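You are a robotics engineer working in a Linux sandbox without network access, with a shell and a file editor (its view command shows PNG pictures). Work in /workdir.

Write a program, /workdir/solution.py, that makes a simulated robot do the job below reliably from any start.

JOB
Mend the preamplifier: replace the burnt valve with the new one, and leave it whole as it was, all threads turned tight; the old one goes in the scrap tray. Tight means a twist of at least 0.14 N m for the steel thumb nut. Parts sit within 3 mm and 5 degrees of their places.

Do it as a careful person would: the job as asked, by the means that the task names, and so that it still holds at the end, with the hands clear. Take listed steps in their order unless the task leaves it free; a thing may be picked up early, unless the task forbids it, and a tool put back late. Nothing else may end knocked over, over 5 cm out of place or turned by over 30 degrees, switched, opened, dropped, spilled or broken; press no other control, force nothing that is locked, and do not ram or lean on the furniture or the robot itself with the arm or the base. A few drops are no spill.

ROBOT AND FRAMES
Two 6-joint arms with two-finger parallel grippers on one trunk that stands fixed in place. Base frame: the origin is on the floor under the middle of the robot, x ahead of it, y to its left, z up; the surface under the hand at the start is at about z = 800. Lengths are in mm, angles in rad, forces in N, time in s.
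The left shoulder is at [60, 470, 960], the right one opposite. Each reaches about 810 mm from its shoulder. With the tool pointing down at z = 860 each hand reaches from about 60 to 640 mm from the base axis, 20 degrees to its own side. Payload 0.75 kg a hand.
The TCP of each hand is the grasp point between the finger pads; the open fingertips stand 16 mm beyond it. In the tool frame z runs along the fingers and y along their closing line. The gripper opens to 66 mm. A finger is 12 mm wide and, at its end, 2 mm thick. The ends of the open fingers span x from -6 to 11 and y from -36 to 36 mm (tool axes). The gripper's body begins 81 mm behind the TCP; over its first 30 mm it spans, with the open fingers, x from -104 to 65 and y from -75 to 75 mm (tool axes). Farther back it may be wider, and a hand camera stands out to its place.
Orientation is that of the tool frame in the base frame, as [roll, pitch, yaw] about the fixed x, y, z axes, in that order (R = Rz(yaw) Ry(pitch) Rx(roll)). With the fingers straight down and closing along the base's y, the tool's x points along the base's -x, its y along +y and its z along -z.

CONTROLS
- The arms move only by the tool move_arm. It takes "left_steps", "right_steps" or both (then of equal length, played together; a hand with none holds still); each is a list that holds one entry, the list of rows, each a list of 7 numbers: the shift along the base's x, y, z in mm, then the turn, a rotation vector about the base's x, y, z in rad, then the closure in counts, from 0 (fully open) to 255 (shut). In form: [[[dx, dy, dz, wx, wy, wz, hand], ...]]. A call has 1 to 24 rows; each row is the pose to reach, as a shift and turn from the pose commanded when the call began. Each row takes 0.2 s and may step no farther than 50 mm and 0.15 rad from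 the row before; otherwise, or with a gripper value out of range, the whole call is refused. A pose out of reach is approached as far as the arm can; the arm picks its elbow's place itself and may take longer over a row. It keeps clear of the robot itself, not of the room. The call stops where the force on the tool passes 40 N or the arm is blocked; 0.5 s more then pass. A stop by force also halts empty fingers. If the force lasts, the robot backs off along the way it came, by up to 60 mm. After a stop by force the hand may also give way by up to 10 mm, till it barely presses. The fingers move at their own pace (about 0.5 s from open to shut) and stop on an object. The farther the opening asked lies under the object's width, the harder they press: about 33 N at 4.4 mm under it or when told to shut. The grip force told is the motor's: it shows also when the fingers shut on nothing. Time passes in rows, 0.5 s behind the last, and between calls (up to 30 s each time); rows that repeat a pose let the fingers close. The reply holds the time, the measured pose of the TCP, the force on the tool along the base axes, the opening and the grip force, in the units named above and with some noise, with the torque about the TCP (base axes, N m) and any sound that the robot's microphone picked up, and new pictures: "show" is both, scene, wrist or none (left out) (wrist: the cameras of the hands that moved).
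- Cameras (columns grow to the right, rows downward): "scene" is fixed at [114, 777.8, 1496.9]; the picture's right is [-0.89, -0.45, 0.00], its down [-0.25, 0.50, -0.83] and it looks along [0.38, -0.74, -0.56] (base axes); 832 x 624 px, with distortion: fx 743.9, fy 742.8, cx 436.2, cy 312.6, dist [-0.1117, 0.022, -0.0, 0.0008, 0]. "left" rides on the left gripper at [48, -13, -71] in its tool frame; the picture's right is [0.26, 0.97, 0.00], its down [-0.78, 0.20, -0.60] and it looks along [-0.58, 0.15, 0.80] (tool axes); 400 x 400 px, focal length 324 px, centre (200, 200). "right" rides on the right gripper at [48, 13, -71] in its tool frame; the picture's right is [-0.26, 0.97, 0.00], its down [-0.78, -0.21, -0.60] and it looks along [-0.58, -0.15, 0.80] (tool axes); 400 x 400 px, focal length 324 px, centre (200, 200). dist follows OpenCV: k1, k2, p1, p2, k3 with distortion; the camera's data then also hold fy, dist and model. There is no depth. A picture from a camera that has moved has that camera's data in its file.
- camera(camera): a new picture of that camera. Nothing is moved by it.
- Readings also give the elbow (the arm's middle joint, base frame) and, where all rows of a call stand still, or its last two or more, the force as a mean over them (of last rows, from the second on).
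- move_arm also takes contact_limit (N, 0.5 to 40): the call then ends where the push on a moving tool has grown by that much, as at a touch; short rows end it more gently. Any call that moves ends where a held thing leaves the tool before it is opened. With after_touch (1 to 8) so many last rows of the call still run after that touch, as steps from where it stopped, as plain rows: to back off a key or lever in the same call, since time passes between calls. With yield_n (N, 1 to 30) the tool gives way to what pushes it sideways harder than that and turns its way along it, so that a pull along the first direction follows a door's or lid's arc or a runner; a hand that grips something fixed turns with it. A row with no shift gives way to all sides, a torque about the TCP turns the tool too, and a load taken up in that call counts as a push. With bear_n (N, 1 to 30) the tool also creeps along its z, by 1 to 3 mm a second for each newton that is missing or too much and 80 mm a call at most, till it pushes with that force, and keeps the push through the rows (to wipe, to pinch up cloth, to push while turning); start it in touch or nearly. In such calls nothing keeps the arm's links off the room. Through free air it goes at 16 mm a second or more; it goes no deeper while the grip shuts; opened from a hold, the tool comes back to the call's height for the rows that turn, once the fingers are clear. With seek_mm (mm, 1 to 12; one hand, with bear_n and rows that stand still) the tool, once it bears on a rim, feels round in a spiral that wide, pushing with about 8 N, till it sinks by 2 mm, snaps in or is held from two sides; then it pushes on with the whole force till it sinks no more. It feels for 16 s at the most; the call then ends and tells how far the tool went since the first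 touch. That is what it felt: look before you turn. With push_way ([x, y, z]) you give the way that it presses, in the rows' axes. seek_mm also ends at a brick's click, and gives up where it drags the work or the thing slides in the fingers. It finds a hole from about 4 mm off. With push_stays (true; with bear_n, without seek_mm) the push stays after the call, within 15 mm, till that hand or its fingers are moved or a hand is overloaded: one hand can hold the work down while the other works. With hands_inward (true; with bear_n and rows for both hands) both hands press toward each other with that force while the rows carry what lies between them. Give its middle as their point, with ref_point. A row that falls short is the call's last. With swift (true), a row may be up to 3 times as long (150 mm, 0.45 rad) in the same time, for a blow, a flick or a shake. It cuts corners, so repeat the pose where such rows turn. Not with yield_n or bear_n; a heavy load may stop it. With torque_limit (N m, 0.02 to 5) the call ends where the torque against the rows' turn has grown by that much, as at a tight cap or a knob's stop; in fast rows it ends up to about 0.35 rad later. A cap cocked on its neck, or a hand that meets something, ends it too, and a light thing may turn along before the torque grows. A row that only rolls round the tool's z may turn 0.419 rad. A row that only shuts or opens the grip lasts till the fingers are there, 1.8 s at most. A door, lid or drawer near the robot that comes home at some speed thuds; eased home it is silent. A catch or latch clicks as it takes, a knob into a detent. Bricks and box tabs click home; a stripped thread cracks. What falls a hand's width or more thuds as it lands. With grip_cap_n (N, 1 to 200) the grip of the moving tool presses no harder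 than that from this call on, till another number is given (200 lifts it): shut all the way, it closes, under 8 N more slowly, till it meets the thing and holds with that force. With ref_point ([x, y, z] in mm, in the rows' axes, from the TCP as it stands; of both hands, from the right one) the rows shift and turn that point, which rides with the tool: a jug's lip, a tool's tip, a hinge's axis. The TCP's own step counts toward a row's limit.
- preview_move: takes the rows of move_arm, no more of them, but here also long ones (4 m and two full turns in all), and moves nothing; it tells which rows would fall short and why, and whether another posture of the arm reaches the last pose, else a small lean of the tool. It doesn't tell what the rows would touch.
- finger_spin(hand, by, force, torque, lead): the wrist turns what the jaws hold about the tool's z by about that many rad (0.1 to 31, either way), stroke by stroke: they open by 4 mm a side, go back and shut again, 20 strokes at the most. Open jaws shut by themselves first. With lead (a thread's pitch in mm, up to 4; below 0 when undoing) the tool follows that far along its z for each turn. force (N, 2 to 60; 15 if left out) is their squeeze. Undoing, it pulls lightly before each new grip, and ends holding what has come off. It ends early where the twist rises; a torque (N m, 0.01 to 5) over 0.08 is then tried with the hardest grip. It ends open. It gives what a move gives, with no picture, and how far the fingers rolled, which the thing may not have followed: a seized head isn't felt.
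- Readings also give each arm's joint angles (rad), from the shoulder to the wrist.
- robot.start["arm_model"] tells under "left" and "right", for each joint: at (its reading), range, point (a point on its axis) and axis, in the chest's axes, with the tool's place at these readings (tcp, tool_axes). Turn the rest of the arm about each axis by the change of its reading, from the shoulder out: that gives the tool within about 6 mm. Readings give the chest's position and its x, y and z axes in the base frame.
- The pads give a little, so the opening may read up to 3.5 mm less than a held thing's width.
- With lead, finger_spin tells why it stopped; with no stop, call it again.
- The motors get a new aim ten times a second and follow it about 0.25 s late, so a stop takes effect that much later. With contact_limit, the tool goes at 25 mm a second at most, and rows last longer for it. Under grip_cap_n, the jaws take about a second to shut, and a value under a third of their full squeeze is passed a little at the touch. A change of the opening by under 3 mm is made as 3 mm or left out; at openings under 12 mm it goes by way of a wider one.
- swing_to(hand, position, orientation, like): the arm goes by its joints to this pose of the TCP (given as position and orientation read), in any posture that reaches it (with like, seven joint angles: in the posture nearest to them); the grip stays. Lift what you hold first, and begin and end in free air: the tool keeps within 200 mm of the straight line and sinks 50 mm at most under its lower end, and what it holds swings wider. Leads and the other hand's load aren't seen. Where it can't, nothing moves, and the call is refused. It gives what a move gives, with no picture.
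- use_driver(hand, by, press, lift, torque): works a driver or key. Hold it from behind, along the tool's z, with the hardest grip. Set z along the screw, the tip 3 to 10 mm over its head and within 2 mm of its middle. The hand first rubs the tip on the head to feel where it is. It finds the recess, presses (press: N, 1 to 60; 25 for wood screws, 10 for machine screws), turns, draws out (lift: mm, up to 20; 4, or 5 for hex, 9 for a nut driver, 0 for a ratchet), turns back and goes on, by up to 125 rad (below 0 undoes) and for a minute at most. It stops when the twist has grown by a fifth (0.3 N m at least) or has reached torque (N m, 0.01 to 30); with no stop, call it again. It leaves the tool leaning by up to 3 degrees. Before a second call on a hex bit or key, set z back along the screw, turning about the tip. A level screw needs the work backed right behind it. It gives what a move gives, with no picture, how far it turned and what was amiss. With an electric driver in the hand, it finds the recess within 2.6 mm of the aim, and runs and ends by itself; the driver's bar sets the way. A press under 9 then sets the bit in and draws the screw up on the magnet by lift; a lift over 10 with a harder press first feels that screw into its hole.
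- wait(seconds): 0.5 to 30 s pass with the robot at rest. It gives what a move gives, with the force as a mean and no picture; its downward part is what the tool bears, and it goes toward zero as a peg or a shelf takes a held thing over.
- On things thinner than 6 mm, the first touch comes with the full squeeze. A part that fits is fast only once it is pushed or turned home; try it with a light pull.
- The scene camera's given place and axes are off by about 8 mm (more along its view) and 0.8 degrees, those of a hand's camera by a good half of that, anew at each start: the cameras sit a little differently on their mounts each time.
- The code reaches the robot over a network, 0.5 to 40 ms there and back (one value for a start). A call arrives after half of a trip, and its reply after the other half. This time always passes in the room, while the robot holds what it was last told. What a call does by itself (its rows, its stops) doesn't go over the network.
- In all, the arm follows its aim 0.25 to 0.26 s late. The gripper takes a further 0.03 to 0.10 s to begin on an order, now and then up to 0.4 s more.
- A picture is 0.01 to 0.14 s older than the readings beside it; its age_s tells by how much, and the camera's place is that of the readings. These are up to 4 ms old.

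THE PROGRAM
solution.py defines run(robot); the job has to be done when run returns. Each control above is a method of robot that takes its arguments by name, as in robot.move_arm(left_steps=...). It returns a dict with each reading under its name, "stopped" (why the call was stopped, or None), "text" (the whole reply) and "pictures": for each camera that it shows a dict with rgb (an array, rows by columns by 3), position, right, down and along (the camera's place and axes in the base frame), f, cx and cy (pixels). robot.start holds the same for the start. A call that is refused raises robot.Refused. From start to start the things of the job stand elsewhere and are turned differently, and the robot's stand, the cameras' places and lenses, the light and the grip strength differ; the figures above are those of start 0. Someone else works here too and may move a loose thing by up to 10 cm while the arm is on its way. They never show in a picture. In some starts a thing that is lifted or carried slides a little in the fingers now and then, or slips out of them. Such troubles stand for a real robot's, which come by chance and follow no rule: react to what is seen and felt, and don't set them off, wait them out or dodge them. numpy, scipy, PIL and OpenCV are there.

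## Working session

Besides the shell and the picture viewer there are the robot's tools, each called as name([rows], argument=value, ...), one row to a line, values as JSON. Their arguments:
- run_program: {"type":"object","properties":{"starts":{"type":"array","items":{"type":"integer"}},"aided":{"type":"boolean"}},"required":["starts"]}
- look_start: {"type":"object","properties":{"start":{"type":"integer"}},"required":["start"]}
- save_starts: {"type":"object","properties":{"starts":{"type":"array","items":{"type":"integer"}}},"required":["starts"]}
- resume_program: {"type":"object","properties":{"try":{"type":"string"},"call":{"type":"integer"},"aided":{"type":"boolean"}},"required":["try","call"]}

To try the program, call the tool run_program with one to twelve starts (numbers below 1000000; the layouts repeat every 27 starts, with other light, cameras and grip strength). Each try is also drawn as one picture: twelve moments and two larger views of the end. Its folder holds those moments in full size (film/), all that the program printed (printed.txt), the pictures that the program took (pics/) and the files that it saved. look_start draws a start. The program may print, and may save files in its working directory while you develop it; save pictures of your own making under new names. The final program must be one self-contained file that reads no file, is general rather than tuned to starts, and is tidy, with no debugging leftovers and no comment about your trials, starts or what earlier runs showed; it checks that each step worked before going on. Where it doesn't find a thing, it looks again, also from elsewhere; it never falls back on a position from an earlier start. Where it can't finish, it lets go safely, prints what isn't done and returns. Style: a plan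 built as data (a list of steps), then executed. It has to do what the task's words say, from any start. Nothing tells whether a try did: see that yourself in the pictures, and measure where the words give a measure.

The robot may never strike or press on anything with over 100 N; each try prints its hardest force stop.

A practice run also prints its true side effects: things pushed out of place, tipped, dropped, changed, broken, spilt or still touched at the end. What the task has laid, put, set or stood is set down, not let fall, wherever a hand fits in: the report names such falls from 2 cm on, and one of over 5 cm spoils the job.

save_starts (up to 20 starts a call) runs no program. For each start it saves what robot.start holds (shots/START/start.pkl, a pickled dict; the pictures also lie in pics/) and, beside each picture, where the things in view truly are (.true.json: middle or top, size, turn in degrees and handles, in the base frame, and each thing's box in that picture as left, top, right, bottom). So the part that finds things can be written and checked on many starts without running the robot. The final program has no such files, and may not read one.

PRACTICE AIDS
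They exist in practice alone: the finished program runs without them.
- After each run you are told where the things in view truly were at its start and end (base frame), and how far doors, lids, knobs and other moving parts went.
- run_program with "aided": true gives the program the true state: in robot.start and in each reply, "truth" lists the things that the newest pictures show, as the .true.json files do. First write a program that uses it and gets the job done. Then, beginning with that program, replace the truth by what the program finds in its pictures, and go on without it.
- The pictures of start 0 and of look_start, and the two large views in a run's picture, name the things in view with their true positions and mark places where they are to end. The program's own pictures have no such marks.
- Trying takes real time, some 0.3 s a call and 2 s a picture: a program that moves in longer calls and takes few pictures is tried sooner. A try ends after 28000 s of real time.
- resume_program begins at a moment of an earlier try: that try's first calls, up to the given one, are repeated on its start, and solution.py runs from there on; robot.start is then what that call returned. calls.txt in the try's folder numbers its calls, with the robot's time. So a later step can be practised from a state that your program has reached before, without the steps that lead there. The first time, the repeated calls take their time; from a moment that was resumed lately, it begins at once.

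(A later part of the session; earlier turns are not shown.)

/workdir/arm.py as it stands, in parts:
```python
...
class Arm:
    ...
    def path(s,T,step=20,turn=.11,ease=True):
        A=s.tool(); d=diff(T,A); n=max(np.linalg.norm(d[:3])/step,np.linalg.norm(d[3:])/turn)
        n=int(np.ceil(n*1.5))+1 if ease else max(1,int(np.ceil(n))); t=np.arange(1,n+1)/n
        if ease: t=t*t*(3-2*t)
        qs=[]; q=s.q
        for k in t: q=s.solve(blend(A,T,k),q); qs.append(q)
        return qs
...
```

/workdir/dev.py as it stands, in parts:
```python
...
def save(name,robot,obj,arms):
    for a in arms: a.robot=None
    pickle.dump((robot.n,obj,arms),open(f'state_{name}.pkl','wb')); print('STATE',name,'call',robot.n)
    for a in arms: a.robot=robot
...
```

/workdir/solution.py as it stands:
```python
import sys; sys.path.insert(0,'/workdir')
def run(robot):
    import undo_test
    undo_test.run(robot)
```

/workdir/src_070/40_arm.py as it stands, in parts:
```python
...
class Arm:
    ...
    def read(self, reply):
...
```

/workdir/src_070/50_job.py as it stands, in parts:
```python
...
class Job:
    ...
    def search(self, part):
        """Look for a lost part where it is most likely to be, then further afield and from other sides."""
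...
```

resume_program(try="070_start306", call=626)

```text
start 306: the program ran to its end; ended at 1040 s after 128 calls; force stops 0; side effects: none; picture: runs/080_start306/film.png
truly, at the start (base frame, mm): valve guard middle [390.0, 215.0, 933.0], turned -90.0 degrees; tall valve middle [390.0, 265.0, 898.0], turned -90.0 degrees; tall valve middle [390.0, 165.0, 898.0], turned -90.0 degrees; new valve middle [310.0, 5.0, 846.0], turned 90.0 degrees; screening can middle [390.0, 215.0, 891.0], turned -90.0 degrees; steel thumb nut middle [390.0, 305.0, 949.0], turned -90.0 degrees; steel thumb nut middle [390.0, 125.0, 949.0], turned -90.0 degrees; burnt valve middle [390.0, 215.0, 889.0], turned -90.0 degrees; scrap tray top [297.0, -91.0, 819.0], turned -76.0 degrees; map sheet middle [350.0, -480.0, 800.0], its own corners [[455.0, -331.0, 800.0], [245.0, -331.0, 800.0], [245.0, -628.0, 800.0], [455.0, -628.0, 800.0]], 100% lying open; preamplifier chassis middle [414.0, 215.0, 884.0], turned -90.0 degrees; repair board middle [380.0, 245.0, 813.0], turned -90.0 degrees; magnifying glass middle [585.0, -565.0, 809.0], turned 177.0 degrees
truly, at the end (base frame, mm): valve guard middle [384.0, 222.0, 933.0], turned -93.0 degrees; tall valve middle [387.0, 271.0, 898.0], turned -93.0 degrees; tall valve middle [382.0, 171.0, 898.0], turned -93.0 degrees; screening can middle [384.0, 221.0, 891.0], turned -92.0 degrees; steel thumb nut middle [388.0, 311.0, 949.0], turned 3.0 degrees; steel thumb nut middle [380.0, 131.0, 949.0], turned 25.0 degrees; burnt valve middle [296.0, -94.0, 829.0], turned -35.0 degrees; scrap tray top [297.0, -91.0, 819.0], turned -76.0 degrees; preamplifier chassis middle [409.0, 220.0, 884.0], turned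 -93.0 degrees; repair board middle [380.0, 245.0, 813.0], turned -90.0 degrees; scrap tray middle [297.0, -91.0, 828.0], turned -76.0 degrees; map sheet middle [350.0, -480.0, 800.0], its own corners [[455.0, -331.0, 800.0], [245.0, -331.0, 800.0], [245.0, -628.0, 800.0], [455.0, -628.0, 800.0]], 100% lying open; preamplifier leaflet middle [644.0, 380.0, 933.0], turned -93.0 degrees; magnifying glass middle [585.0, -565.0, 809.0], turned 177.0 degrees; booklet middle [600.0, -210.0, 803.0], turned -97.0 degrees; booklet middle [600.0, -210.0, 801.0], turned -86.0 degrees
left nut 0.00:0.01 -0.00:0.10 -0.00:0.05 -0.00:0.06 0.00:0.15 0.00:0.16 0.00:0.14 0.01:0.14 0.01:0.18 0.01:0.10 0.02:0.18 0.02:0.13 0.03:0.13 0.03:0.18 0.04:0.11 0.04:0.15 0.06:0.14 0.08:0.13 0.10:0.12 0.13:0.10 0.14:0.09 0.17:0.08 0.19:0.04 0.20:0.11 0.27:0.27 0.35:0.22 0.43:0.20 0.52:0.13 0.61:0.08 0.69:0.09 0.77:0.03 0.85:0.05
  peak 0.228 free 0.064 net 0.164
right nut 0.00:0.08 -0.00:0.17 0.00:0.15 0.00:0.18 0.01:0.17 0.01:0.21 0.01:0.22 0.01:0.23 0.02:0.22 0.02:0.22 0.02:0.21 0.03:0.24 0.03:0.23 0.03:0.22 0.04:0.28 0.04:0.24 0.05:0.28 0.09:0.30 0.11:0.23 0.13:0.20 0.15:0.23 0.17:0.23 0.19:0.17 0.21:0.19 0.30:0.15 0.38:0.05 0.47:0.08 0.54:0.03 0.62:0.00 0.70:0.04 0.78:0.06 0.86:0.03
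  peak 0.273 free 0.034 net 0.239
```

resume_program(try="070_start307", call=628)

```text
start 307: the program ran to its end; ended at 1050 s after 129 calls; force stops 0; side effects: none; picture: runs/081_start307/film.png
truly, at the start (base frame, mm): valve guard middle [390.0, 115.0, 933.0], turned -90.0 degrees; tall valve middle [390.0, 165.0, 898.0], turned -90.0 degrees; tall valve middle [390.0, 65.0, 898.0], turned -90.0 degrees; new valve middle [310.0, -95.0, 846.0], turned 90.0 degrees; screening can middle [390.0, 115.0, 891.0], turned -90.0 degrees; steel thumb nut middle [390.0, 205.0, 949.0], turned -90.0 degrees; steel thumb nut middle [390.0, 25.0, 949.0], turned -90.0 degrees; burnt valve middle [390.0, 115.0, 889.0], turned -90.0 degrees; scrap tray top [440.0, -105.0, 819.0], turned 90.0 degrees; preamplifier chassis middle [414.0, 115.0, 884.0], turned -90.0 degrees; repair board middle [380.0, 145.0, 813.0], turned -90.0 degrees; scrap tray middle [440.0, -105.0, 828.0], turned 90.0 degrees; preamplifier leaflet middle [643.0, 260.0, 933.0], turned -89.0 degrees
truly, at the end (base frame, mm): valve guard middle [389.0, 114.0, 933.0], turned -89.0 degrees; tall valve middle [389.0, 163.0, 898.0], turned -89.0 degrees; tall valve middle [391.0, 63.0, 898.0], turned -89.0 degrees; screening can middle [390.0, 113.0, 891.0], turned -90.0 degrees; steel thumb nut middle [388.0, 203.0, 949.0], turned -57.0 degrees; steel thumb nut middle [391.0, 23.0, 949.0], turned -124.0 degrees; burnt valve middle [453.0, -111.0, 829.0], turned 59.0 degrees; preamplifier chassis middle [414.0, 113.0, 884.0], turned -89.0 degrees; scrap tray middle [440.0, -105.0, 828.0], turned 90.0 degrees; repair board middle [380.0, 145.0, 813.0], turned -90.0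 degrees; preamplifier leaflet middle [643.0, 260.0, 933.0], turned -89.0 degrees; map sheet middle [350.0, -580.0, 800.0], its own corners [[455.0, -431.0, 800.0], [245.0, -431.0, 800.0], [245.0, -728.0, 800.0], [455.0, -728.0, 800.0]], 100% lying open; booklet middle [600.0, -310.0, 803.0], turned -97.0 degrees; booklet middle [600.0, -310.0, 801.0], turned -86.0 degrees; box tag middle [600.0, -460.0, 800.0], turned -86.0 degrees
left nut 0.00:-0.01 -0.00:-0.02 -0.00:0.05 -0.00:0.07 0.00:0.16 0.00:0.16 0.00:0.16 0.02:0.13 0.02:0.11 0.02:0.11 0.02:0.12 0.02:0.14 0.03:0.10 0.04:0.12 0.04:0.10 0.04:0.16 0.07:0.09 0.09:0.10 0.11:0.09 0.14:0.04 0.15:0.04 0.18:0.04 0.20:-0.04 0.22:0.01 0.27:0.26 0.34:0.37 0.43:0.26 0.52:0.19 0.61:0.13 0.69:0.12 0.77:0.04 0.85:0.06
  peak 0.298 free 0.089 net 0.209
right nut 0.00:0.06 0.00:0.09 0.00:0.07 -0.00:0.10 0.00:0.11 0.00:0.22 0.01:0.20 0.01:0.20 0.01:0.23 0.01:0.23 0.02:0.26 0.02:0.20 0.02:0.18 0.03:0.24 0.04:0.22 0.04:0.22 0.06:0.24 0.08:0.20 0.10:0.19 0.12:0.16 0.14:0.20 0.17:0.15 0.19:0.12 0.21:0.19 0.29:0.11 0.37:0.11 0.45:0.06 0.54:0.05 0.61:0.05 0.69:0.05 0.78:0.09 0.85:0.06
  peak 0.236 free 0.066 net 0.17
```

resume_program(try="070_start310", call=696)

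```text
start 310: the program ran to its end; ended at 1157 s after 132 calls; force stops 0; side effects: none; picture: runs/082_start310/film.png
truly, at the start (base frame, mm): valve guard middle [490.0, 165.0, 933.0], turned -90.0 degrees; tall valve middle [490.0, 215.0, 898.0], turned -90.0 degrees; tall valve middle [490.0, 115.0, 898.0], turned -90.0 degrees; new valve middle [410.0, -45.0, 846.0], turned 90.0 degrees; screening can middle [490.0, 165.0, 891.0], turned -90.0 degrees; steel thumb nut middle [490.0, 255.0, 949.0], turned -90.0 degrees; steel thumb nut middle [490.0, 75.0, 949.0], turned -90.0 degrees; scrap tray top [504.0, -68.0, 819.0], turned 81.0 degrees; scrap tray middle [504.0, -68.0, 828.0], turned 81.0 degrees; preamplifier chassis middle [514.0, 165.0, 884.0], turned -90.0 degrees; repair board middle [480.0, 195.0, 813.0], turned -90.0 degrees
truly, at the end (base frame, mm): valve guard middle [487.0, 167.0, 933.0], turned -91.0 degrees; tall valve middle [488.0, 216.0, 898.0], turned -91.0 degrees; tall valve middle [487.0, 116.0, 898.0], turned -91.0 degrees; screening can middle [487.0, 166.0, 891.0], turned -92.0 degrees; steel thumb nut middle [489.0, 256.0, 949.0], turned -3.0 degrees; steel thumb nut middle [486.0, 76.0, 949.0], turned -20.0 degrees; burnt valve middle [508.0, -66.0, 829.0], turned 18.0 degrees; scrap tray top [504.0, -68.0, 819.0], turned 81.0 degrees; preamplifier chassis middle [512.0, 166.0, 884.0], turned -91.0 degrees; repair board middle [480.0, 195.0, 813.0], turned -90.0 degrees; scrap tray middle [504.0, -68.0, 828.0], turned 81.0 degrees; preamplifier leaflet middle [739.0, 309.0, 933.0], turned -90.0 degrees; map sheet middle [450.0, -530.0, 800.0], its own corners [[555.0, -381.0, 800.0],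 [345.0, -381.0, 800.0], [345.0, -678.0, 800.0], [555.0, -678.0, 800.0]], 100% lying open; booklet middle [700.0, -260.0, 803.0], turned -97.0 degrees; booklet middle [700.0, -260.0, 801.0], turned -86.0 degrees
left nut 0.00:0.08 0.00:0.05 0.00:0.05 0.00:0.17 0.01:0.12 0.01:0.13 0.01:0.15 0.02:0.18 0.02:0.13 0.02:0.13 0.03:0.16 0.03:0.18 0.04:0.15 0.04:0.09 0.05:0.16 0.05:0.13 0.06:0.18 0.09:0.15 0.11:0.14 0.13:0.13 0.16:0.10 0.18:0.06 0.20:0.06 0.22:0.05 0.30:0.07 0.35:0.29 0.43:0.27 0.52:0.24 0.60:0.17 0.69:0.11 0.78:0.07 0.86:0.05
  peak 0.268 free 0.1 net 0.167
right nut 0.00:0.07 0.00:0.09 0.00:0.09 0.00:0.15 0.00:0.13 0.01:0.26 0.01:0.21 0.01:0.17 0.01:0.26 0.02:0.21 0.02:0.23 0.02:0.15 0.03:0.24 0.03:0.27 0.04:0.21 0.04:0.20 0.06:0.24 0.08:0.26 0.10:0.24 0.12:0.22 0.14:0.20 0.17:0.20 0.19:0.18 0.21:0.16 0.29:0.13 0.37:0.12 0.46:0.07 0.54:0.09 0.62:0.14 0.70:0.10 0.78:0.07 0.85:0.06
  peak 0.247 free 0.095 net 0.152
```

```bash
cd /workdir; cp mend.py solution.py; cmp solution.py runs/070_start300/solution.py && echo restored
```

```text
restored
```

```bash
cd /workdir; cat > t98.py <<'E'
import glob,re,sys,numpy as np
rows=[]
for f in sorted(glob.glob('runs/06[0-9]_*/trace.txt')+glob.glob('runs/059_*/trace.txt')):
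    L=open(f).read().split('\n'); cur=None
    for l in L:
        m=re.search(r'STEP \d+ (\w+) (.*)',l)
        if m: cur=[] if m[1]=='put_on' and 'nut' in m[2] else None; continue
        if cur is None: continue
        m=re.search(r'roll (\S+) (STOP)? ?(\S*) \[.*twist (\S+) (\S+) q6 (\S+)',l)
        if m: cur.append((float(m[1]),bool(m[2]),float(m[4]),float(m[6])))
        if ' tighten ' in l:
            free=[t for a,s,t,q in cur if a<-1 and not s][:-1]
            fine=[(t,q) for a,s,t,q in cur if -0.04<a<0]
            if len(free)>3 and len(fine)>=2 and min(t for t,q in fine[-2:])>0.275:
                rows.append((f[5:17],np.median(free),np.std(free),np.mean([t for t,q in fine[-2:]]),np.mean([t for t,q in fine[-4:]]),len(fine)))
a=np.array([r[1:] for r in rows]); print(len(a))
print('free   ',np.percentile(a[:,0],[0,5,50,95,100]).round(3),'scatter',a[:,1].mean().round(3))
print('last2  ',np.percentile(a[:,2],[0,5,50,95,100]).round(3))
print('last4  ',np.percentile(a[:,3],[0,5,50,95,100]).round(3))
print('net2   ',np.percentile(a[:,2]-a[:,0],[0,5,50,95,100]).round(3))
print('net4   ',np.percentile(a[:,3]-a[:,0],[0,5,50,95,100]).round(3))
print('steps',np.percentile(a[:,4],[0,5,50,95,100]))
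for r in sorted(rows,key=lambda r:r[4]-r[1])[:8]: print(r[0],np.round(r[1:],3))
E
python3 t98.py
```

```text
50
free    [-0.015  0.01   0.032  0.073  0.075] scatter 0.025
last2   [0.285 0.285 0.305 0.338 0.34 ]
last4   [0.242 0.254 0.285 0.305 0.315]
net2    [0.22  0.227 0.272 0.3   0.33 ]
net4    [0.185 0.208 0.255 0.27  0.29 ]
steps [  3.     4.    16.    66.05 126.  ]
069_start207 [7.50e-02 3.50e-02 3.35e-01 2.60e-01 4.60e+01]
069_start202 [ 0.065  0.032  0.295  0.27  24.   ]
059_start75/ [ 0.065  0.022  0.29   0.272 16.   ]
069_start211 [5.00e-02 2.00e-02 3.10e-01 2.58e-01 3.40e+01]
069_start209 [0.075 0.029 0.295 0.285 5.   ]
069_start200 [ 0.06   0.029  0.305  0.278 14.   ]
069_start206 [ 0.07   0.029  0.295  0.29  19.   ]
059_start75/ [2.00e-02 2.90e-02 2.90e-01 2.42e-01 5.70e+01]
```

run_program(starts=[312,313,314,315,316,317,318,319,320,321,322,323], aided=false)

```text
start 312: the program ran to its end; ended at 956 s after 631 calls; force stops 0; side effects: none; picture: runs/083_start312/film.png
truly, at the start (base frame, mm): valve guard middle [390.0, 65.0, 933.0], turned -90.0 degrees; tall valve middle [390.0, 115.0, 898.0], turned -90.0 degrees; tall valve middle [390.0, 15.0, 898.0], turned -90.0 degrees; new valve middle [310.0, -145.0, 846.0], turned 90.0 degrees; screening can middle [390.0, 65.0, 891.0], turned -90.0 degrees; steel thumb nut middle [390.0, 155.0, 949.0], turned -90.0 degrees; steel thumb nut middle [390.0, -25.0, 949.0], turned -90.0 degrees; burnt valve middle [390.0, 65.0, 889.0], turned -90.0 degrees; scrap tray top [440.0, -155.0, 819.0], turned 90.0 degrees; preamplifier chassis middle [414.0, 65.0, 884.0], turned -90.0 degrees; repair board middle [380.0, 95.0, 813.0], turned -90.0 degrees; scrap tray middle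 [440.0, -155.0, 828.0], turned 90.0 degrees; preamplifier leaflet middle [630.0, 230.0, 933.0], turned -90.0 degrees
truly, at the end (base frame, mm): valve guard middle [391.0, 68.0, 933.0], turned -87.0 degrees; tall valve middle [389.0, 118.0, 898.0], turned -87.0 degrees; tall valve middle [394.0, 18.0, 898.0], turned -87.0 degrees; new valve middle [392.0, 68.0, 888.0], turned 92.0 degrees; screening can middle [392.0, 68.0, 891.0], turned -88.0 degrees; steel thumb nut middle [388.0, 157.0, 949.0], turned -28.0 degrees; steel thumb nut middle [396.0, -22.0, 949.0], turned -41.0 degrees; burnt valve middle [445.0, -158.0, 829.0], turned -104.0 degrees; map sheet middle [350.0, -630.0, 800.0], its own corners [[455.0, -481.0, 800.0], [245.0, -481.0, 800.0], [245.0, -778.0, 800.0], [455.0, -778.0, 800.0]], 100% lying open; loan card middle [580.0, 500.0, 801.0], turned -180.0 degrees; scrap tray middle [440.0, -155.0, 828.0], turned 90.0 degrees; booklet middle [600.0, -360.0, 803.0], turned -97.0 degrees; box tag middle [600.0, -510.0, 800.0], turned -86.0 degrees
The preamplifier is mended.

start 313: the program ran to its end; ended at 1061 s after 667 calls; force stops 0; side effects: none; picture: runs/083_start313/film.png
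truly, at the start (base frame, mm): valve guard middle [390.0, 65.0, 933.0], turned -90.0 degrees; tall valve middle [390.0, 115.0, 898.0], turned -90.0 degrees; tall valve middle [390.0, 15.0, 898.0], turned -90.0 degrees; new valve middle [310.0, -145.0, 846.0], turned 90.0 degrees; screening can middle [390.0, 65.0, 891.0], turned -90.0 degrees; steel thumb nut middle [390.0, 155.0, 949.0], turned -90.0 degrees; steel thumb nut middle [390.0, -25.0, 949.0], turned -90.0 degrees; scrap tray top [301.0, -225.0, 819.0], turned -88.0 degrees; scrap tray middle [301.0, -225.0, 828.0], turned -88.0 degrees; preamplifier chassis middle [414.0, 65.0, 884.0], turned -90.0 degrees; repair board middle [380.0, 95.0, 813.0], turned -90.0 degrees
truly, at the end (base frame, mm): valve guard middle [388.0, 68.0, 933.0], turned -88.0 degrees; tall valve middle [387.0, 118.0, 898.0], turned -87.0 degrees; tall valve middle [391.0, 18.0, 898.0], turned -87.0 degrees; new valve middle [389.0, 68.0, 889.0], turned 62.0 degrees; screening can middle [389.0, 68.0, 891.0], turned -88.0 degrees; steel thumb nut middle [385.0, 158.0, 949.0], turned -18.0 degrees; burnt valve middle [316.0, -214.0, 829.0], turned 125.0 degrees; scrap tray top [301.0, -225.0, 819.0], turned -88.0 degrees; scrap tray middle [301.0, -225.0, 828.0], turned -88.0 degrees; map sheet middle [350.0, -630.0, 800.0], its own corners [[455.0, -481.0, 800.0], [245.0, -481.0, 800.0], [245.0, -778.0, 800.0], [455.0, -778.0, 800.0]], 100% lying open; loan card middle [580.0, 500.0, 801.0], turned -180.0 degrees
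put_on right nut: the right nut is not where it was
The preamplifier is mended.

start 314: the program ran to its end; ended at 918 s after 639 calls; force stops 0; side effects: none; picture: runs/083_start314/film.png
truly, at the start (base frame, mm): valve guard middle [490.0, 165.0, 933.0], turned -90.0 degrees; tall valve middle [490.0, 215.0, 898.0], turned -90.0 degrees; tall valve middle [490.0, 115.0, 898.0], turned -90.0 degrees; new valve middle [410.0, -45.0, 846.0], turned 90.0 degrees; screening can middle [490.0, 165.0, 891.0], turned -90.0 degrees; steel thumb nut middle [490.0, 255.0, 949.0], turned -90.0 degrees; steel thumb nut middle [490.0, 75.0, 949.0], turned -90.0 degrees; scrap tray top [514.0, -39.0, 819.0], turned -77.0 degrees; preamplifier chassis middle [514.0, 165.0, 884.0], turned -90.0 degrees; repair board middle [480.0, 195.0, 813.0], turned -90.0 degrees; map sheet middle [450.0, -530.0, 800.0], its own corners [[555.0, -381.0, 800.0], [345.0, -381.0, 800.0], [345.0, -678.0, 800.0], [555.0, -678.0, 800.0]], 100% lying open; scrap tray middle [514.0, -39.0, 828.0], turned -77.0 degrees
truly, at the end (base frame, mm): valve guard middle [493.0, 164.0, 933.0], turned -90.0 degrees; tall valve middle [493.0, 213.0, 898.0], turned -90.0 degrees; tall valve middle [494.0, 113.0, 898.0], turned -90.0 degrees; new valve middle [493.0, 164.0, 889.0], turned 59.0 degrees; screening can middle [493.0, 163.0, 891.0], turned -92.0 degrees; steel thumb nut middle [493.0, 253.0, 949.0], turned -30.0 degrees; steel thumb nut middle [494.0, 73.0, 949.0], turned 19.0 degrees; burnt valve middle [510.0, -45.0, 829.0], turned -168.0 degrees; scrap tray top [514.0, -39.0, 819.0], turned -77.0 degrees; map sheet middle [450.0, -530.0, 800.0], its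 own corners [[555.0, -381.0, 800.0], [345.0, -381.0, 800.0], [345.0, -678.0, 800.0], [555.0, -678.0, 800.0]], 100% lying open; repair board middle [480.0, 195.0, 813.0], turned -90.0 degrees
The preamplifier is mended.

start 315: the program ran to its end; ended at 1004 s after 686 calls; force stops 0; side effects: none; picture: runs/083_start315/film.png
truly, at the start (base frame, mm): valve guard middle [390.0, 15.0, 933.0], turned -90.0 degrees; tall valve middle [390.0, 65.0, 898.0], turned -90.0 degrees; tall valve middle [390.0, -35.0, 898.0], turned -90.0 degrees; new valve middle [310.0, -195.0, 846.0], turned 90.0 degrees; screening can middle [390.0, 15.0, 891.0], turned -90.0 degrees; steel thumb nut middle [390.0, 105.0, 949.0], turned -90.0 degrees; steel thumb nut middle [390.0, -75.0, 949.0], turned -90.0 degrees; burnt valve middle [390.0, 15.0, 889.0], turned -90.0 degrees; scrap tray top [413.0, -198.0, 819.0], turned 71.0 degrees; preamplifier chassis middle [414.0, 15.0, 884.0], turned -90.0 degrees; repair board middle [380.0, 45.0, 813.0], turned -90.0 degrees; scrap tray middle [413.0, -198.0, 828.0], turned 71.0 degrees; preamplifier leaflet middle [644.0, 172.0, 933.0], turned -89.0 degrees
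truly, at the end (base frame, mm): valve guard middle [391.0, 18.0, 933.0], turned -88.0 degrees; tall valve middle [390.0, 67.0, 898.0], turned -88.0 degrees; tall valve middle [394.0, -33.0, 898.0], turned -88.0 degrees; new valve middle [392.0, 17.0, 889.0], turned 136.0 degrees; screening can middle [392.0, 17.0, 891.0], turned -91.0 degrees; steel thumb nut middle [388.0, 107.0, 949.0], turned 171.0 degrees; steel thumb nut middle [395.0, -73.0, 949.0], turned -39.0 degrees; burnt valve middle [408.0, -199.0, 829.0], turned -74.0 degrees; scrap tray middle [413.0, -198.0, 828.0], turned 71.0 degrees; map sheet middle [350.0, -680.0, 800.0], its own corners [[455.0, -531.0, 800.0], [245.0, -531.0, 800.0], [245.0, -828.0, 800.0], [455.0, -828.0, 800.0]], 100% lying open; loan card middle [580.0, 450.0, 801.0], turned -180.0 degrees; booklet middle [600.0, -410.0, 803.0], turned -97.0 degrees; booklet middle [600.0, -410.0, 801.0], turned -86.0 degrees
The preamplifier is mended.

start 316: the program ran to its end; ended at 896 s after 597 calls; force stops 0; side effects: none; picture: runs/083_start316/film.png
truly, at the start (base frame, mm): valve guard middle [390.0, 165.0, 933.0], turned -90.0 degrees; tall valve middle [390.0, 215.0, 898.0], turned -90.0 degrees; tall valve middle [390.0, 115.0, 898.0], turned -90.0 degrees; screening can middle [390.0, 165.0, 891.0], turned -90.0 degrees; steel thumb nut middle [390.0, 255.0, 949.0], turned -90.0 degrees; steel thumb nut middle [390.0, 75.0, 949.0], turned -90.0 degrees; burnt valve middle [390.0, 165.0, 889.0], turned -90.0 degrees; scrap tray top [440.0, -55.0, 819.0], turned 90.0 degrees; preamplifier chassis middle [414.0, 165.0, 884.0], turned -90.0 degrees; repair board middle [380.0, 195.0,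 813.0], turned -90.0 degrees; map sheet middle [350.0, -530.0, 800.0], its own corners [[455.0, -381.0, 800.0], [245.0, -381.0, 800.0], [245.0, -678.0, 800.0], [455.0, -678.0, 800.0]], 100% lying open; preamplifier leaflet middle [630.0, 330.0, 933.0], turned -90.0 degrees; scrap tray middle [440.0, -55.0, 828.0], turned 90.0 degrees
truly, at the end (base frame, mm): valve guard middle [384.0, 168.0, 933.0], turned -91.0 degrees; tall valve middle [386.0, 217.0, 898.0], turned -91.0 degrees; tall valve middle [383.0, 117.0, 898.0], turned -91.0 degrees; new valve middle [384.0, 167.0, 889.0], turned 89.0 degrees; screening can middle [384.0, 167.0, 891.0], turned -95.0 degrees; steel thumb nut middle [386.0, 257.0, 949.0], turned -9.0 degrees; steel thumb nut middle [382.0, 77.0, 949.0], turned -175.0 degrees; burnt valve middle [431.0, -58.0, 829.0], turned -138.0 degrees; scrap tray top [440.0, -55.0, 819.0], turned 90.0 degrees; map sheet middle [350.0, -530.0, 800.0], its own corners [[455.0, -381.0, 800.0], [245.0, -381.0, 800.0], [245.0, -678.0, 800.0], [455.0, -678.0, 800.0]], 100% lying open; preamplifier chassis middle [409.0, 167.0, 884.0], turned -91.0 degrees; repair board middle [380.0, 195.0, 813.0], turned -90.0 degrees; preamplifier leaflet middle [630.0, 330.0, 933.0], turned -90.0 degrees; box tag middle [600.0, -410.0, 800.0], turned -86.0 degrees; box tag middle [600.0, -485.0, 800.0], turned -95.0 degrees; magnifying glass middle [585.0, -615.0, 809.0], turned 177.0 degrees
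The preamplifier is mended.

start 317: the program ran to its end; ended at 1035 s after 703 calls; force stops 0; side effects: none; picture: runs/083_start317/film.png
truly, at the start (base frame, mm): valve guard middle [390.0, 65.0, 933.0], turned -90.0 degrees; tall valve middle [390.0, 115.0, 898.0], turned -90.0 degrees; tall valve middle [390.0, 15.0, 898.0], turned -90.0 degrees; new valve middle [310.0, -145.0, 846.0], turned 90.0 degrees; screening can middle [390.0, 65.0, 891.0], turned -90.0 degrees; steel thumb nut middle [390.0, 155.0, 949.0], turned -90.0 degrees; steel thumb nut middle [390.0, -25.0, 949.0], turned -90.0 degrees; scrap tray top [440.0, -155.0, 819.0], turned 90.0 degrees; preamplifier chassis middle [414.0, 65.0, 884.0], turned -90.0 degrees; repair board middle [380.0, 95.0, 813.0], turned -90.0 degrees; scrap tray middle [440.0, -155.0, 828.0], turned 90.0 degrees; preamplifier leaflet middle [647.0, 223.0, 933.0], turned -89.0 degrees
truly, at the end (base frame, mm): valve guard middle [390.0, 69.0, 933.0], turned -87.0 degrees; tall valve middle [388.0, 118.0, 898.0], turned -87.0 degrees; tall valve middle [393.0, 18.0, 898.0], turned -87.0 degrees; new valve middle [391.0, 69.0, 889.0], turned 106.0 degrees; screening can middle [391.0, 68.0, 891.0], turned -88.0 degrees; steel thumb nut middle [386.0, 158.0, 949.0], turned -34.0 degrees; steel thumb nut middle [395.0, -22.0, 949.0], turned -32.0 degrees; map sheet middle [350.0, -630.0, 800.0], its own corners [[455.0, -481.0, 800.0], [245.0, -481.0, 800.0], [245.0, -778.0, 800.0], [455.0, -778.0, 800.0]], 100% lying open; loan card middle [580.0, 500.0, 801.0], turned -180.0 degrees; scrap tray middle [440.0, -155.0, 828.0], turned 90.0 degrees
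put_on guard: the guard catches on the way down
The preamplifier is mended.

start 318: the program ran to its end; ended at 1575 s after 1182 calls; force stops 0; side effects: none; picture: runs/083_start318/film.png
truly, at the start (base frame, mm): valve guard middle [490.0, 165.0, 933.0], turned -90.0 degrees; tall valve middle [490.0, 215.0, 898.0], turned -90.0 degrees; tall valve middle [490.0, 115.0, 898.0], turned -90.0 degrees; new valve middle [410.0, -45.0, 846.0], turned 90.0 degrees; screening can middle [490.0, 165.0, 891.0], turned -90.0 degrees; steel thumb nut middle [490.0, 255.0, 949.0], turned -90.0 degrees; steel thumb nut middle [490.0, 75.0, 949.0], turned -90.0 degrees; scrap tray top [496.0, -86.0, 819.0], turned -97.0 degrees; scrap tray middle [496.0, -86.0, 828.0], turned -97.0 degrees; preamplifier chassis middle [514.0, 165.0, 884.0], turned -90.0 degrees; repair board middle [480.0, 195.0, 813.0], turned -90.0 degrees
truly, at the end (base frame, mm): valve guard middle [494.0, 163.0, 933.0], turned -89.0 degrees; tall valve middle [493.0, 213.0, 898.0], turned -89.0 degrees; tall valve middle [494.0, 113.0, 898.0], turned -89.0 degrees; new valve middle [494.0, 163.0, 890.0], turned 62.0 degrees; screening can middle [494.0, 163.0, 891.0], turned -93.0 degrees; steel thumb nut middle [493.0, 253.0, 949.0], turned -13.0 degrees; steel thumb nut middle [495.0, 73.0, 949.0], turned -33.0 degrees; burnt valve middle [501.0, -89.0, 829.0], turned 38.0 degrees; scrap tray top [497.0, -86.0, 819.0], turned -97.0 degrees; map sheet middle [450.0, -530.0, 800.0], its own corners [[555.0, -381.0, 800.0], [345.0, -381.0, 800.0], [345.0, -678.0, 800.0], [555.0, -678.0, 800.0]], 100% lying open; repair board middle [481.0, 195.0, 813.0], turned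 -90.0 degrees
put_on can: the can does not go onto its seat
put_on can: the can does not go onto its seat
put_on can: the can does not go onto its seat
The preamplifier is mended.

start 319: the program ran to its end; ended at 961 s after 650 calls; force stops 0; side effects: none; picture: runs/083_start319/film.png
truly, at the start (base frame, mm): valve guard middle [390.0, 165.0, 933.0], turned -90.0 degrees; tall valve middle [390.0, 215.0, 898.0], turned -90.0 degrees; tall valve middle [390.0, 115.0, 898.0], turned -90.0 degrees; new valve middle [310.0, -45.0, 846.0], turned 90.0 degrees; screening can middle [390.0, 165.0, 891.0], turned -90.0 degrees; steel thumb nut middle [390.0, 255.0, 949.0], turned -90.0 degrees; steel thumb nut middle [390.0, 75.0, 949.0], turned -90.0 degrees; burnt valve middle [390.0, 165.0, 889.0], turned -90.0 degrees; scrap tray top [415.0, -46.0, 819.0], turned -15.0 degrees; preamplifier chassis middle [414.0, 165.0, 884.0], turned -90.0 degrees; repair board middle [380.0, 195.0, 813.0], turned -90.0 degrees; scrap tray middle [415.0, -46.0, 828.0], turned -15.0 degrees; preamplifier leaflet middle [640.0, 319.0, 933.0], turned -90.0 degrees
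truly, at the end (base frame, mm): valve guard middle [388.0, 168.0, 933.0], turned -92.0 degrees; tall valve middle [390.0, 217.0, 898.0], turned -92.0 degrees; tall valve middle [387.0, 118.0, 898.0], turned -92.0 degrees; new valve middle [389.0, 168.0, 889.0], turned 88.0 degrees; screening can middle [389.0, 167.0, 891.0], turned -93.0 degrees; steel thumb nut middle [392.0, 257.0, 949.0], turned -40.0 degrees; steel thumb nut middle [386.0, 78.0, 949.0], turned -39.0 degrees; map sheet middle [350.0, -530.0, 800.0], its own corners [[455.0, -381.0, 800.0], [245.0, -381.0, 800.0], [245.0, -678.0, 800.0], [455.0, -678.0, 800.0]], 100% lying open; preamplifier chassis middle [413.0, 167.0, 884.0], turned -92.0 degrees; repair board middle [380.0, 195.0, 813.0], turned -90.0 degrees; preamplifier leaflet middle [640.0, 319.0, 933.0], turned -90.0 degrees; box tag middle [600.0, -410.0, 800.0], turned -86.0 degrees; box tag middle [600.0, -485.0, 800.0], turned -95.0 degrees; magnifying glass middle [585.0, -615.0, 809.0], turned 177.0 degrees
The preamplifier is mended.

start 320: the program ran to its end; ended at 928 s after 650 calls; force stops 0; side effects: none; picture: runs/083_start320/film.png
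truly, at the start (base frame, mm): valve guard middle [440.0, 165.0, 933.0], turned -90.0 degrees; tall valve middle [440.0, 215.0, 898.0], turned -90.0 degrees; tall valve middle [440.0, 115.0, 898.0], turned -90.0 degrees; new valve middle [360.0, -45.0, 846.0], turned 90.0 degrees; screening can middle [440.0, 165.0, 891.0], turned -90.0 degrees; steel thumb nut middle [440.0, 255.0, 949.0], turned -90.0 degrees; steel thumb nut middle [440.0, 75.0, 949.0], turned -90.0 degrees; scrap tray top [437.0, -40.0, 819.0], turned -102.0 degrees; preamplifier chassis middle [464.0, 165.0, 884.0], turned -90.0 degrees; repair board middle [430.0, 195.0, 813.0], turned -90.0 degrees; scrap tray middle [437.0, -40.0, 828.0], turned -102.0 degrees; preamplifier leaflet middle [680.0, 330.0, 933.0], turned -90.0 degrees
truly, at the end (base frame, mm): valve guard middle [433.0, 170.0, 933.0], turned -92.0 degrees; tall valve middle [435.0, 219.0, 898.0], turned -92.0 degrees; tall valve middle [433.0, 119.0, 898.0], turned -92.0 degrees; new valve middle [434.0, 169.0, 889.0], turned 75.0 degrees; screening can middle [434.0, 169.0, 891.0], turned -93.0 degrees; steel thumb nut middle [436.0, 259.0, 949.0], turned -18.0 degrees; steel thumb nut middle [431.0, 79.0, 949.0], turned -37.0 degrees; burnt valve middle [431.0, -43.0, 829.0], turned -139.0 degrees; map sheet middle [400.0, -530.0, 800.0], its own corners [[505.0, -381.0, 800.0], [295.0, -381.0, 800.0], [295.0, -678.0, 800.0], [505.0, -678.0, 800.0]], 100% lying open; repair board middle [430.0, 195.0, 813.0], turned -90.0 degrees; preamplifier chassis middle [458.0, 169.0, 884.0], turned -92.0 degrees
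The preamplifier is mended.

start 321: the program ran to its end; ended at 1013 s after 745 calls; force stops 0; side effects: none; picture: runs/083_start321/film.png
truly, at the start (base frame, mm): valve guard middle [490.0, 215.0, 933.0], turned -90.0 degrees; tall valve middle [490.0, 265.0, 898.0], turned -90.0 degrees; tall valve middle [490.0, 165.0, 898.0], turned -90.0 degrees; new valve middle [410.0, 5.0, 846.0], turned 90.0 degrees; screening can middle [490.0, 215.0, 891.0], turned -90.0 degrees; steel thumb nut middle [490.0, 305.0, 949.0], turned -90.0 degrees; steel thumb nut middle [490.0, 125.0, 949.0], turned -90.0 degrees; scrap tray top [404.0, -85.0, 819.0], turned -28.0 degrees; scrap tray middle [404.0, -85.0, 828.0], turned -28.0 degrees; repair board middle [480.0, 245.0, 813.0], turned -90.0 degrees; preamplifier chassis middle [514.0, 215.0, 884.0], turned -90.0 degrees
truly, at the end (base frame, mm): valve guard middle [484.0, 220.0, 933.0], turned -92.0 degrees; tall valve middle [487.0, 269.0, 898.0], turned -92.0 degrees; tall valve middle [483.0, 169.0, 898.0], turned -92.0 degrees; new valve middle [485.0, 219.0, 889.0], turned 90.0 degrees; screening can middle [485.0, 219.0, 891.0], turned -94.0 degrees; steel thumb nut middle [488.0, 309.0, 949.0], turned -18.0 degrees; steel thumb nut middle [481.0, 129.0, 949.0], turned -25.0 degrees; burnt valve middle [406.0, -77.0, 829.0], turned 121.0 degrees; scrap tray top [404.0, -85.0, 819.0], turned -28.0 degrees; map sheet middle [450.0, -480.0, 800.0], its own corners [[555.0, -331.0, 800.0], [345.0, -331.0, 800.0], [345.0, -628.0, 800.0], [555.0, -628.0, 800.0]], 100% lying open; repair board middle [480.0, 245.0, 813.0], turned -90.0 degrees; preamplifier chassis middle [509.0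, 218.0, 884.0], turned -92.0 degrees
The preamplifier is mended.

start 322: the program ran to its end; ended at 950 s after 612 calls; force stops 0; side effects: none; picture: runs/083_start322/film.png
truly, at the start (base frame, mm): valve guard middle [390.0, 65.0, 933.0], turned -90.0 degrees; tall valve middle [390.0, 115.0, 898.0], turned -90.0 degrees; tall valve middle [390.0, 15.0, 898.0], turned -90.0 degrees; new valve middle [310.0, -145.0, 846.0], turned 90.0 degrees; screening can middle [390.0, 65.0, 891.0], turned -90.0 degrees; steel thumb nut middle [390.0, 155.0, 949.0], turned -90.0 degrees; steel thumb nut middle [390.0, -25.0, 949.0], turned -90.0 degrees; burnt valve middle [390.0, 65.0, 889.0], turned -90.0 degrees; scrap tray top [411.0, -117.0, 819.0], turned -180.0 degrees; preamplifier chassis middle [414.0, 65.0, 884.0], turned -90.0 degrees; scrap tray middle [411.0, -117.0, 828.0], turned -180.0 degrees; repair board middle [380.0, 95.0, 813.0], turned -90.0 degrees; preamplifier leaflet middle [645.0, 225.0, 933.0], turned -89.0 degrees
truly, at the end (base frame, mm): valve guard middle [390.0, 65.0, 933.0], turned -90.0 degrees; tall valve middle [391.0, 114.0, 898.0], turned -91.0 degrees; tall valve middle [390.0, 15.0, 898.0], turned -91.0 degrees; new valve middle [390.0, 64.0, 889.0], turned 89.0 degrees; screening can middle [391.0, 64.0, 891.0], turned -92.0 degrees; steel thumb nut middle [391.0, 154.0, 949.0], turned -45.0 degrees; steel thumb nut middle [390.0, -26.0, 949.0], turned -50.0 degrees; burnt valve middle [420.0, -120.0, 829.0], turned 75.0 degrees; scrap tray top [411.0, -117.0, 819.0], turned -180.0 degrees; map sheet middle [350.0, -630.0, 800.0], its own corners [[455.0, -481.0, 800.0], [245.0, -481.0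, 800.0], [245.0, -778.0, 800.0], [455.0, -778.0, 800.0]], 100% lying open; loan card middle [580.0, 500.0, 801.0], turned -180.0 degrees; box tag middle [600.0, -510.0, 800.0], turned -86.0 degrees; booklet middle [600.0, -360.0, 803.0], turned -97.0 degrees; booklet middle [600.0, -360.0, 801.0], turned -86.0 degrees
The preamplifier is mended.

start 323: the program ran to its end; ended at 991 s after 662 calls; force stops 0; side effects: none; picture: runs/083_start323/film.png
truly, at the start (base frame, mm): valve guard middle [390.0, 65.0, 933.0], turned -90.0 degrees; tall valve middle [390.0, 115.0, 898.0], turned -90.0 degrees; tall valve middle [390.0, 15.0, 898.0], turned -90.0 degrees; new valve middle [310.0, -145.0, 846.0], turned 90.0 degrees; screening can middle [390.0, 65.0, 891.0], turned -90.0 degrees; steel thumb nut middle [390.0, 155.0, 949.0], turned -90.0 degrees; steel thumb nut middle [390.0, -25.0, 949.0], turned -90.0 degrees; scrap tray top [339.0, -238.0, 819.0], turned -127.0 degrees; preamplifier chassis middle [414.0, 65.0, 884.0], turned -90.0 degrees; repair board middle [380.0, 95.0, 813.0], turned -90.0 degrees; scrap tray middle [339.0, -238.0, 828.0], turned -127.0 degrees; preamplifier leaflet middle [639.0, 219.0, 933.0], turned -89.0 degrees
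truly, at the end (base frame, mm): valve guard middle [390.0, 65.0, 933.0], turned -91.0 degrees; tall valve middle [391.0, 114.0, 898.0], turned -91.0 degrees; tall valve middle [390.0, 14.0, 897.0], turned -91.0 degrees; new valve middle [390.0, 64.0, 889.0], turned 90.0 degrees; screening can middle [391.0, 64.0, 891.0], turned -92.0 degrees; steel thumb nut middle [392.0, 154.0, 949.0], turned -30.0 degrees; steel thumb nut middle [389.0, -26.0, 949.0], turned -37.0 degrees; burnt valve middle [341.0, -230.0, 829.0], turned 135.0 degrees; scrap tray top [339.0, -238.0, 819.0], turned -127.0 degrees; scrap tray middle [339.0, -238.0, 828.0], turned -127.0 degrees; map sheet middle [350.0, -630.0, 800.0], its own corners [[455.0, -481.0, 800.0], [245.0, -481.0, 800.0], [245.0, -778.0, 800.0], [455.0, -778.0, 800.0]], 100% lying open; loan card middle [580.0, 500.0, 801.0], turned -180.0 degrees; box tag middle [600.0, -510.0, 800.0], turned -86.0 degrees; booklet middle [600.0, -360.0, 803.0], turned -97.0 degrees
The preamplifier is mended.
```

run_program(starts=[324,325,326], aided=false)

```text
start 324: the program ran to its end; ended at 977 s after 664 calls; force stops 0; side effects: none; picture: runs/084_start324/film.png
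truly, at the start (base frame, mm): valve guard middle [440.0, 115.0, 933.0], turned -90.0 degrees; tall valve middle [440.0, 165.0, 898.0], turned -90.0 degrees; tall valve middle [440.0, 65.0, 898.0], turned -90.0 degrees; new valve middle [360.0, -95.0, 846.0], turned 90.0 degrees; screening can middle [440.0, 115.0, 891.0], turned -90.0 degrees; steel thumb nut middle [440.0, 205.0, 949.0], turned -90.0 degrees; steel thumb nut middle [440.0, 25.0, 949.0], turned -90.0 degrees; burnt valve middle [440.0, 115.0, 889.0], turned -90.0 degrees; scrap tray top [450.0, -124.0, 819.0], turned 130.0 degrees; scrap tray middle [450.0, -124.0, 828.0], turned 130.0 degrees; preamplifier chassis middle [464.0, 115.0, 884.0], turned -90.0 degrees; repair board middle [430.0, 145.0, 813.0], turned -90.0 degrees
truly, at the end (base frame, mm): valve guard middle [436.0, 117.0, 933.0], turned -91.0 degrees; tall valve middle [438.0, 166.0, 898.0], turned -91.0 degrees; tall valve middle [436.0, 66.0, 898.0], turned -91.0 degrees; new valve middle [437.0, 116.0, 889.0], turned 151.0 degrees; screening can middle [437.0, 116.0, 891.0], turned -93.0 degrees; steel thumb nut middle [439.0, 206.0, 949.0], turned -7.0 degrees; steel thumb nut middle [436.0, 26.0, 949.0], turned 101.0 degrees; burnt valve middle [446.0, -130.0, 829.0], turned -122.0 degrees; scrap tray top [450.0, -124.0, 819.0], turned 130.0 degrees; map sheet middle [400.0, -580.0, 800.0], its own corners [[505.0, -431.0, 800.0], [295.0, -431.0, 800.0], [295.0, -728.0, 800.0], [505.0, -728.0, 800.0]], 100% lying open
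The preamplifier is mended.

start 325: the program ran to its end; ended at 881 s after 586 calls; force stops 0; side effects: none; picture: runs/084_start325/film.png
truly, at the start (base frame, mm): valve guard middle [440.0, 165.0, 933.0], turned -90.0 degrees; tall valve middle [440.0, 215.0, 898.0], turned -90.0 degrees; tall valve middle [440.0, 115.0, 898.0], turned -90.0 degrees; new valve middle [360.0, -45.0, 846.0], turned 90.0 degrees; screening can middle [440.0, 165.0, 891.0], turned -90.0 degrees; steel thumb nut middle [440.0, 255.0, 949.0], turned -90.0 degrees; steel thumb nut middle [440.0, 75.0, 949.0], turned -90.0 degrees; burnt valve middle [440.0, 165.0, 889.0], turned -90.0 degrees; scrap tray top [400.0, -126.0, 819.0], turned -7.0 degrees; scrap tray middle [400.0, -126.0, 828.0], turned -7.0 degrees; preamplifier chassis middle [464.0, 165.0, 884.0], turned -90.0 degrees; repair board middle [430.0, 195.0, 813.0], turned -90.0 degrees; preamplifier leaflet middle [695.0, 303.0, 933.0], turned -94.0 degrees
truly, at the end (base frame, mm): valve guard middle [439.0, 164.0, 933.0], turned -89.0 degrees; tall valve middle [439.0, 213.0, 898.0], turned -89.0 degrees; tall valve middle [441.0, 113.0, 898.0], turned -89.0 degrees; new valve middle [440.0, 163.0, 889.0], turned 76.0 degrees; screening can middle [440.0, 163.0, 891.0], turned -90.0 degrees; steel thumb nut middle [439.0, 253.0, 949.0], turned -12.0 degrees; steel thumb nut middle [441.0, 73.0, 949.0], turned -179.0 degrees; burnt valve middle [403.0, -129.0, 829.0], turned -89.0 degrees; scrap tray top [400.0, -126.0, 819.0], turned -7.0 degrees; map sheet middle [400.0, -530.0, 800.0], its own corners [[505.0, -381.0, 800.0], [295.0, -381.0, 800.0], [295.0, -678.0, 800.0],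 [505.0, -678.0, 800.0]], 100% lying open; repair board middle [430.0, 195.0, 813.0], turned -90.0 degrees; preamplifier chassis middle [464.0, 164.0, 884.0], turned -89.0 degrees
The preamplifier is mended.

start 326: the program ran to its end; ended at 1019 s after 661 calls; force stops 0; side effects: none; picture: runs/084_start326/film.png
truly, at the start (base frame, mm): valve guard middle [440.0, 165.0, 933.0], turned -90.0 degrees; tall valve middle [440.0, 215.0, 898.0], turned -90.0 degrees; tall valve middle [440.0, 115.0, 898.0], turned -90.0 degrees; new valve middle [360.0, -45.0, 846.0], turned 90.0 degrees; screening can middle [440.0, 165.0, 891.0], turned -90.0 degrees; steel thumb nut middle [440.0, 255.0, 949.0], turned -90.0 degrees; steel thumb nut middle [440.0, 75.0, 949.0], turned -90.0 degrees; scrap tray top [469.0, -42.0, 819.0], turned -40.0 degrees; preamplifier chassis middle [464.0, 165.0, 884.0], turned -90.0 degrees; repair board middle [430.0, 195.0, 813.0], turned -90.0 degrees; scrap tray middle [469.0, -42.0, 828.0], turned -40.0 degrees; preamplifier leaflet middle [695.0, 314.0, 933.0], turned -89.0 degrees
truly, at the end (base frame, mm): valve guard middle [434.0, 167.0, 933.0], turned -90.0 degrees; tall valve middle [435.0, 216.0, 898.0], turned -90.0 degrees; tall valve middle [435.0, 116.0, 898.0], turned -90.0 degrees; new valve middle [435.0, 166.0, 889.0], turned 77.0 degrees; screening can middle [435.0, 166.0, 891.0], turned -90.0 degrees; steel thumb nut middle [435.0, 256.0, 949.0], turned -1.0 degrees; steel thumb nut middle [435.0, 76.0, 949.0], turned -32.0 degrees; burnt valve middle [467.0, -50.0, 829.0], turned 30.0 degrees; map sheet middle [400.0, -530.0, 800.0], its own corners [[505.0, -381.0, 800.0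], [295.0, -381.0, 800.0], [295.0, -678.0, 800.0], [505.0, -678.0, 800.0]], 100% lying open; repair board middle [430.0, 195.0, 813.0], turned -90.0 degrees; preamplifier chassis middle [460.0, 166.0, 884.0], turned -90.0 degrees
put_on guard: the guard is not where it was
The preamplifier is mended.
```

```bash
cd /workdir; python3 - <<'E'
import glob,os
from PIL import Image, ImageDraw
W=190
runs=sorted(glob.glob('runs/083_*')+glob.glob('runs/084_*'))
sheet=Image.new('RGB',(8*W,4*W))
for i,r in enumerate(runs):
    for j,side in enumerate(('left','right')):
        f=sorted(glob.glob(f'{r}/pics/*_{side}.png'),key=lambda f:int(os.path.basename(f).split('_')[0]))[-1]
        im=Image.open(f).convert('RGB').resize((W,W))
        ImageDraw.Draw(im).text((4,4),r[-3:],fill=(255,255,0))
        sheet.paste(im,((i%8)*W,((i//8)*2+j)*W))
sheet.save('v/a.png')
E
ls runs/083_start318/pics/*.png | sed 's/.*\///' | sort -n | tr '\n' ' '; grep -n camera runs/083_start318/calls.txt | awk '{printf "%s ", $1" "$2}' | cut -c1-2500
```

```text
000_left.png 000_right.png 000_scene.png 002_left.png 004_left.png 006_left.png 008_right.png 011_right.png 013_right.png 016_left.png 018_left.png 021_left.png 025_left.png 031_right.png 034_right.png 036_right.png 040_left.png 043_left.png 059_left.png 077_left.png 096_left.png 120_left.png 128_left.png 130_left.png 132_left.png 144_left.png 163_left.png 179_left.png 201_left.png 221_left.png 228_left.png 232_left.png 234_left.png 247_left.png 254_left.png 256_left.png 258_left.png 270_left.png 277_left.png 280_left.png 282_left.png 300_left.png 308_left.png 314_right.png 316_right.png 324_right.png 334_right.png 335_right.png 339_left.png 341_left.png 358_left.png 360_left.png 403_left.png 405_left.png 416_left.png 418_left.png 594_left.png 597_left.png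 599_left.png 767_left.png 770_left.png 772_left.png 938_left.png 941_left.png 943_left.png 970_left.png 972_left.png 986_left.png 988_left.png 1003_left.png 1005_left.png 1013_left.png 1015_left.png 1036_left.png 1049_left.png 1062_left.png 1078_left.png 1093_left.png 1096_left.png 1098_left.png 1107_left.png 1109_left.png 1152_left.png 1165_left.png 1179_left.png 1194_left.png 1215_left.png 1240_left.png 1242_left.png 1245_right.png 1246_right.png 2:2 1.2 4:4 2.1 6:6 3.1 8:8 4.8 10:10 5.8 12:12 6.7 14:14 12.2 16:16 16.6 18:18 22.5 21:21 30.7 25:25 43.5 27:27 48.5 29:29 53.4 32:32 62.4 34:34 63.8 47:47 83.4 61:61 109.8 77:77 138.6 97:97 170.5 104:104 177.4 106:106 182.8 108:108 184.2 118:118 197.5 135:135 222.5 149:149 245.2 169:169 273.9 187:187 305.6 194:194 312.5 197:197 319.4 199:199 320.8 211:211 338.7 218:218 345.6 220:220 350.1 222:222 351.5 233:233 366.4 240:240 373.5 242:242 377.0 244:244 378.4 261:261 399.1 269:269 406.9 274:274 420.2 276:276 421.6 284:284 431.9 293:293 450.1 294:294 450.1 298:298 462.1 300:300 463.5 316:316 484.5 318:318 486.0 359:359 535.6 361:361 537.1 371:371 549.2 373:373 550.6 543:543 750.3 546:546 756.3 548:548 757.8 712:712 950.3 715:715 956.8 717:717 958.3 879:879 1149.8 882:882 1155.2 884:884 1156.7 911:911 1190.8 913:913 1192.2 926:926 1211.1 928:928 1212.6 943:943 1234.8 945:945 1236.2 953:953 1246.8 955:955 1248.2 975:975 1278.5 988:988 1304.5 1000:1000 1329.6 1016:1016 1355.9 1031:1031 1367.0 1034:1034 1373.5 1036:1036 1374.9 1045:1045 1388.5 1047:1047 1390.1 1089:1089 1442.9 1102:1102 1463.3 1115:1115 1485.1 1130:1130 1507.6 1151:1151 1537.4 1175:1175 1556.6 1177:1177 1559.6 1180:1180 1570.0 1181:1181 1570.0 
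```

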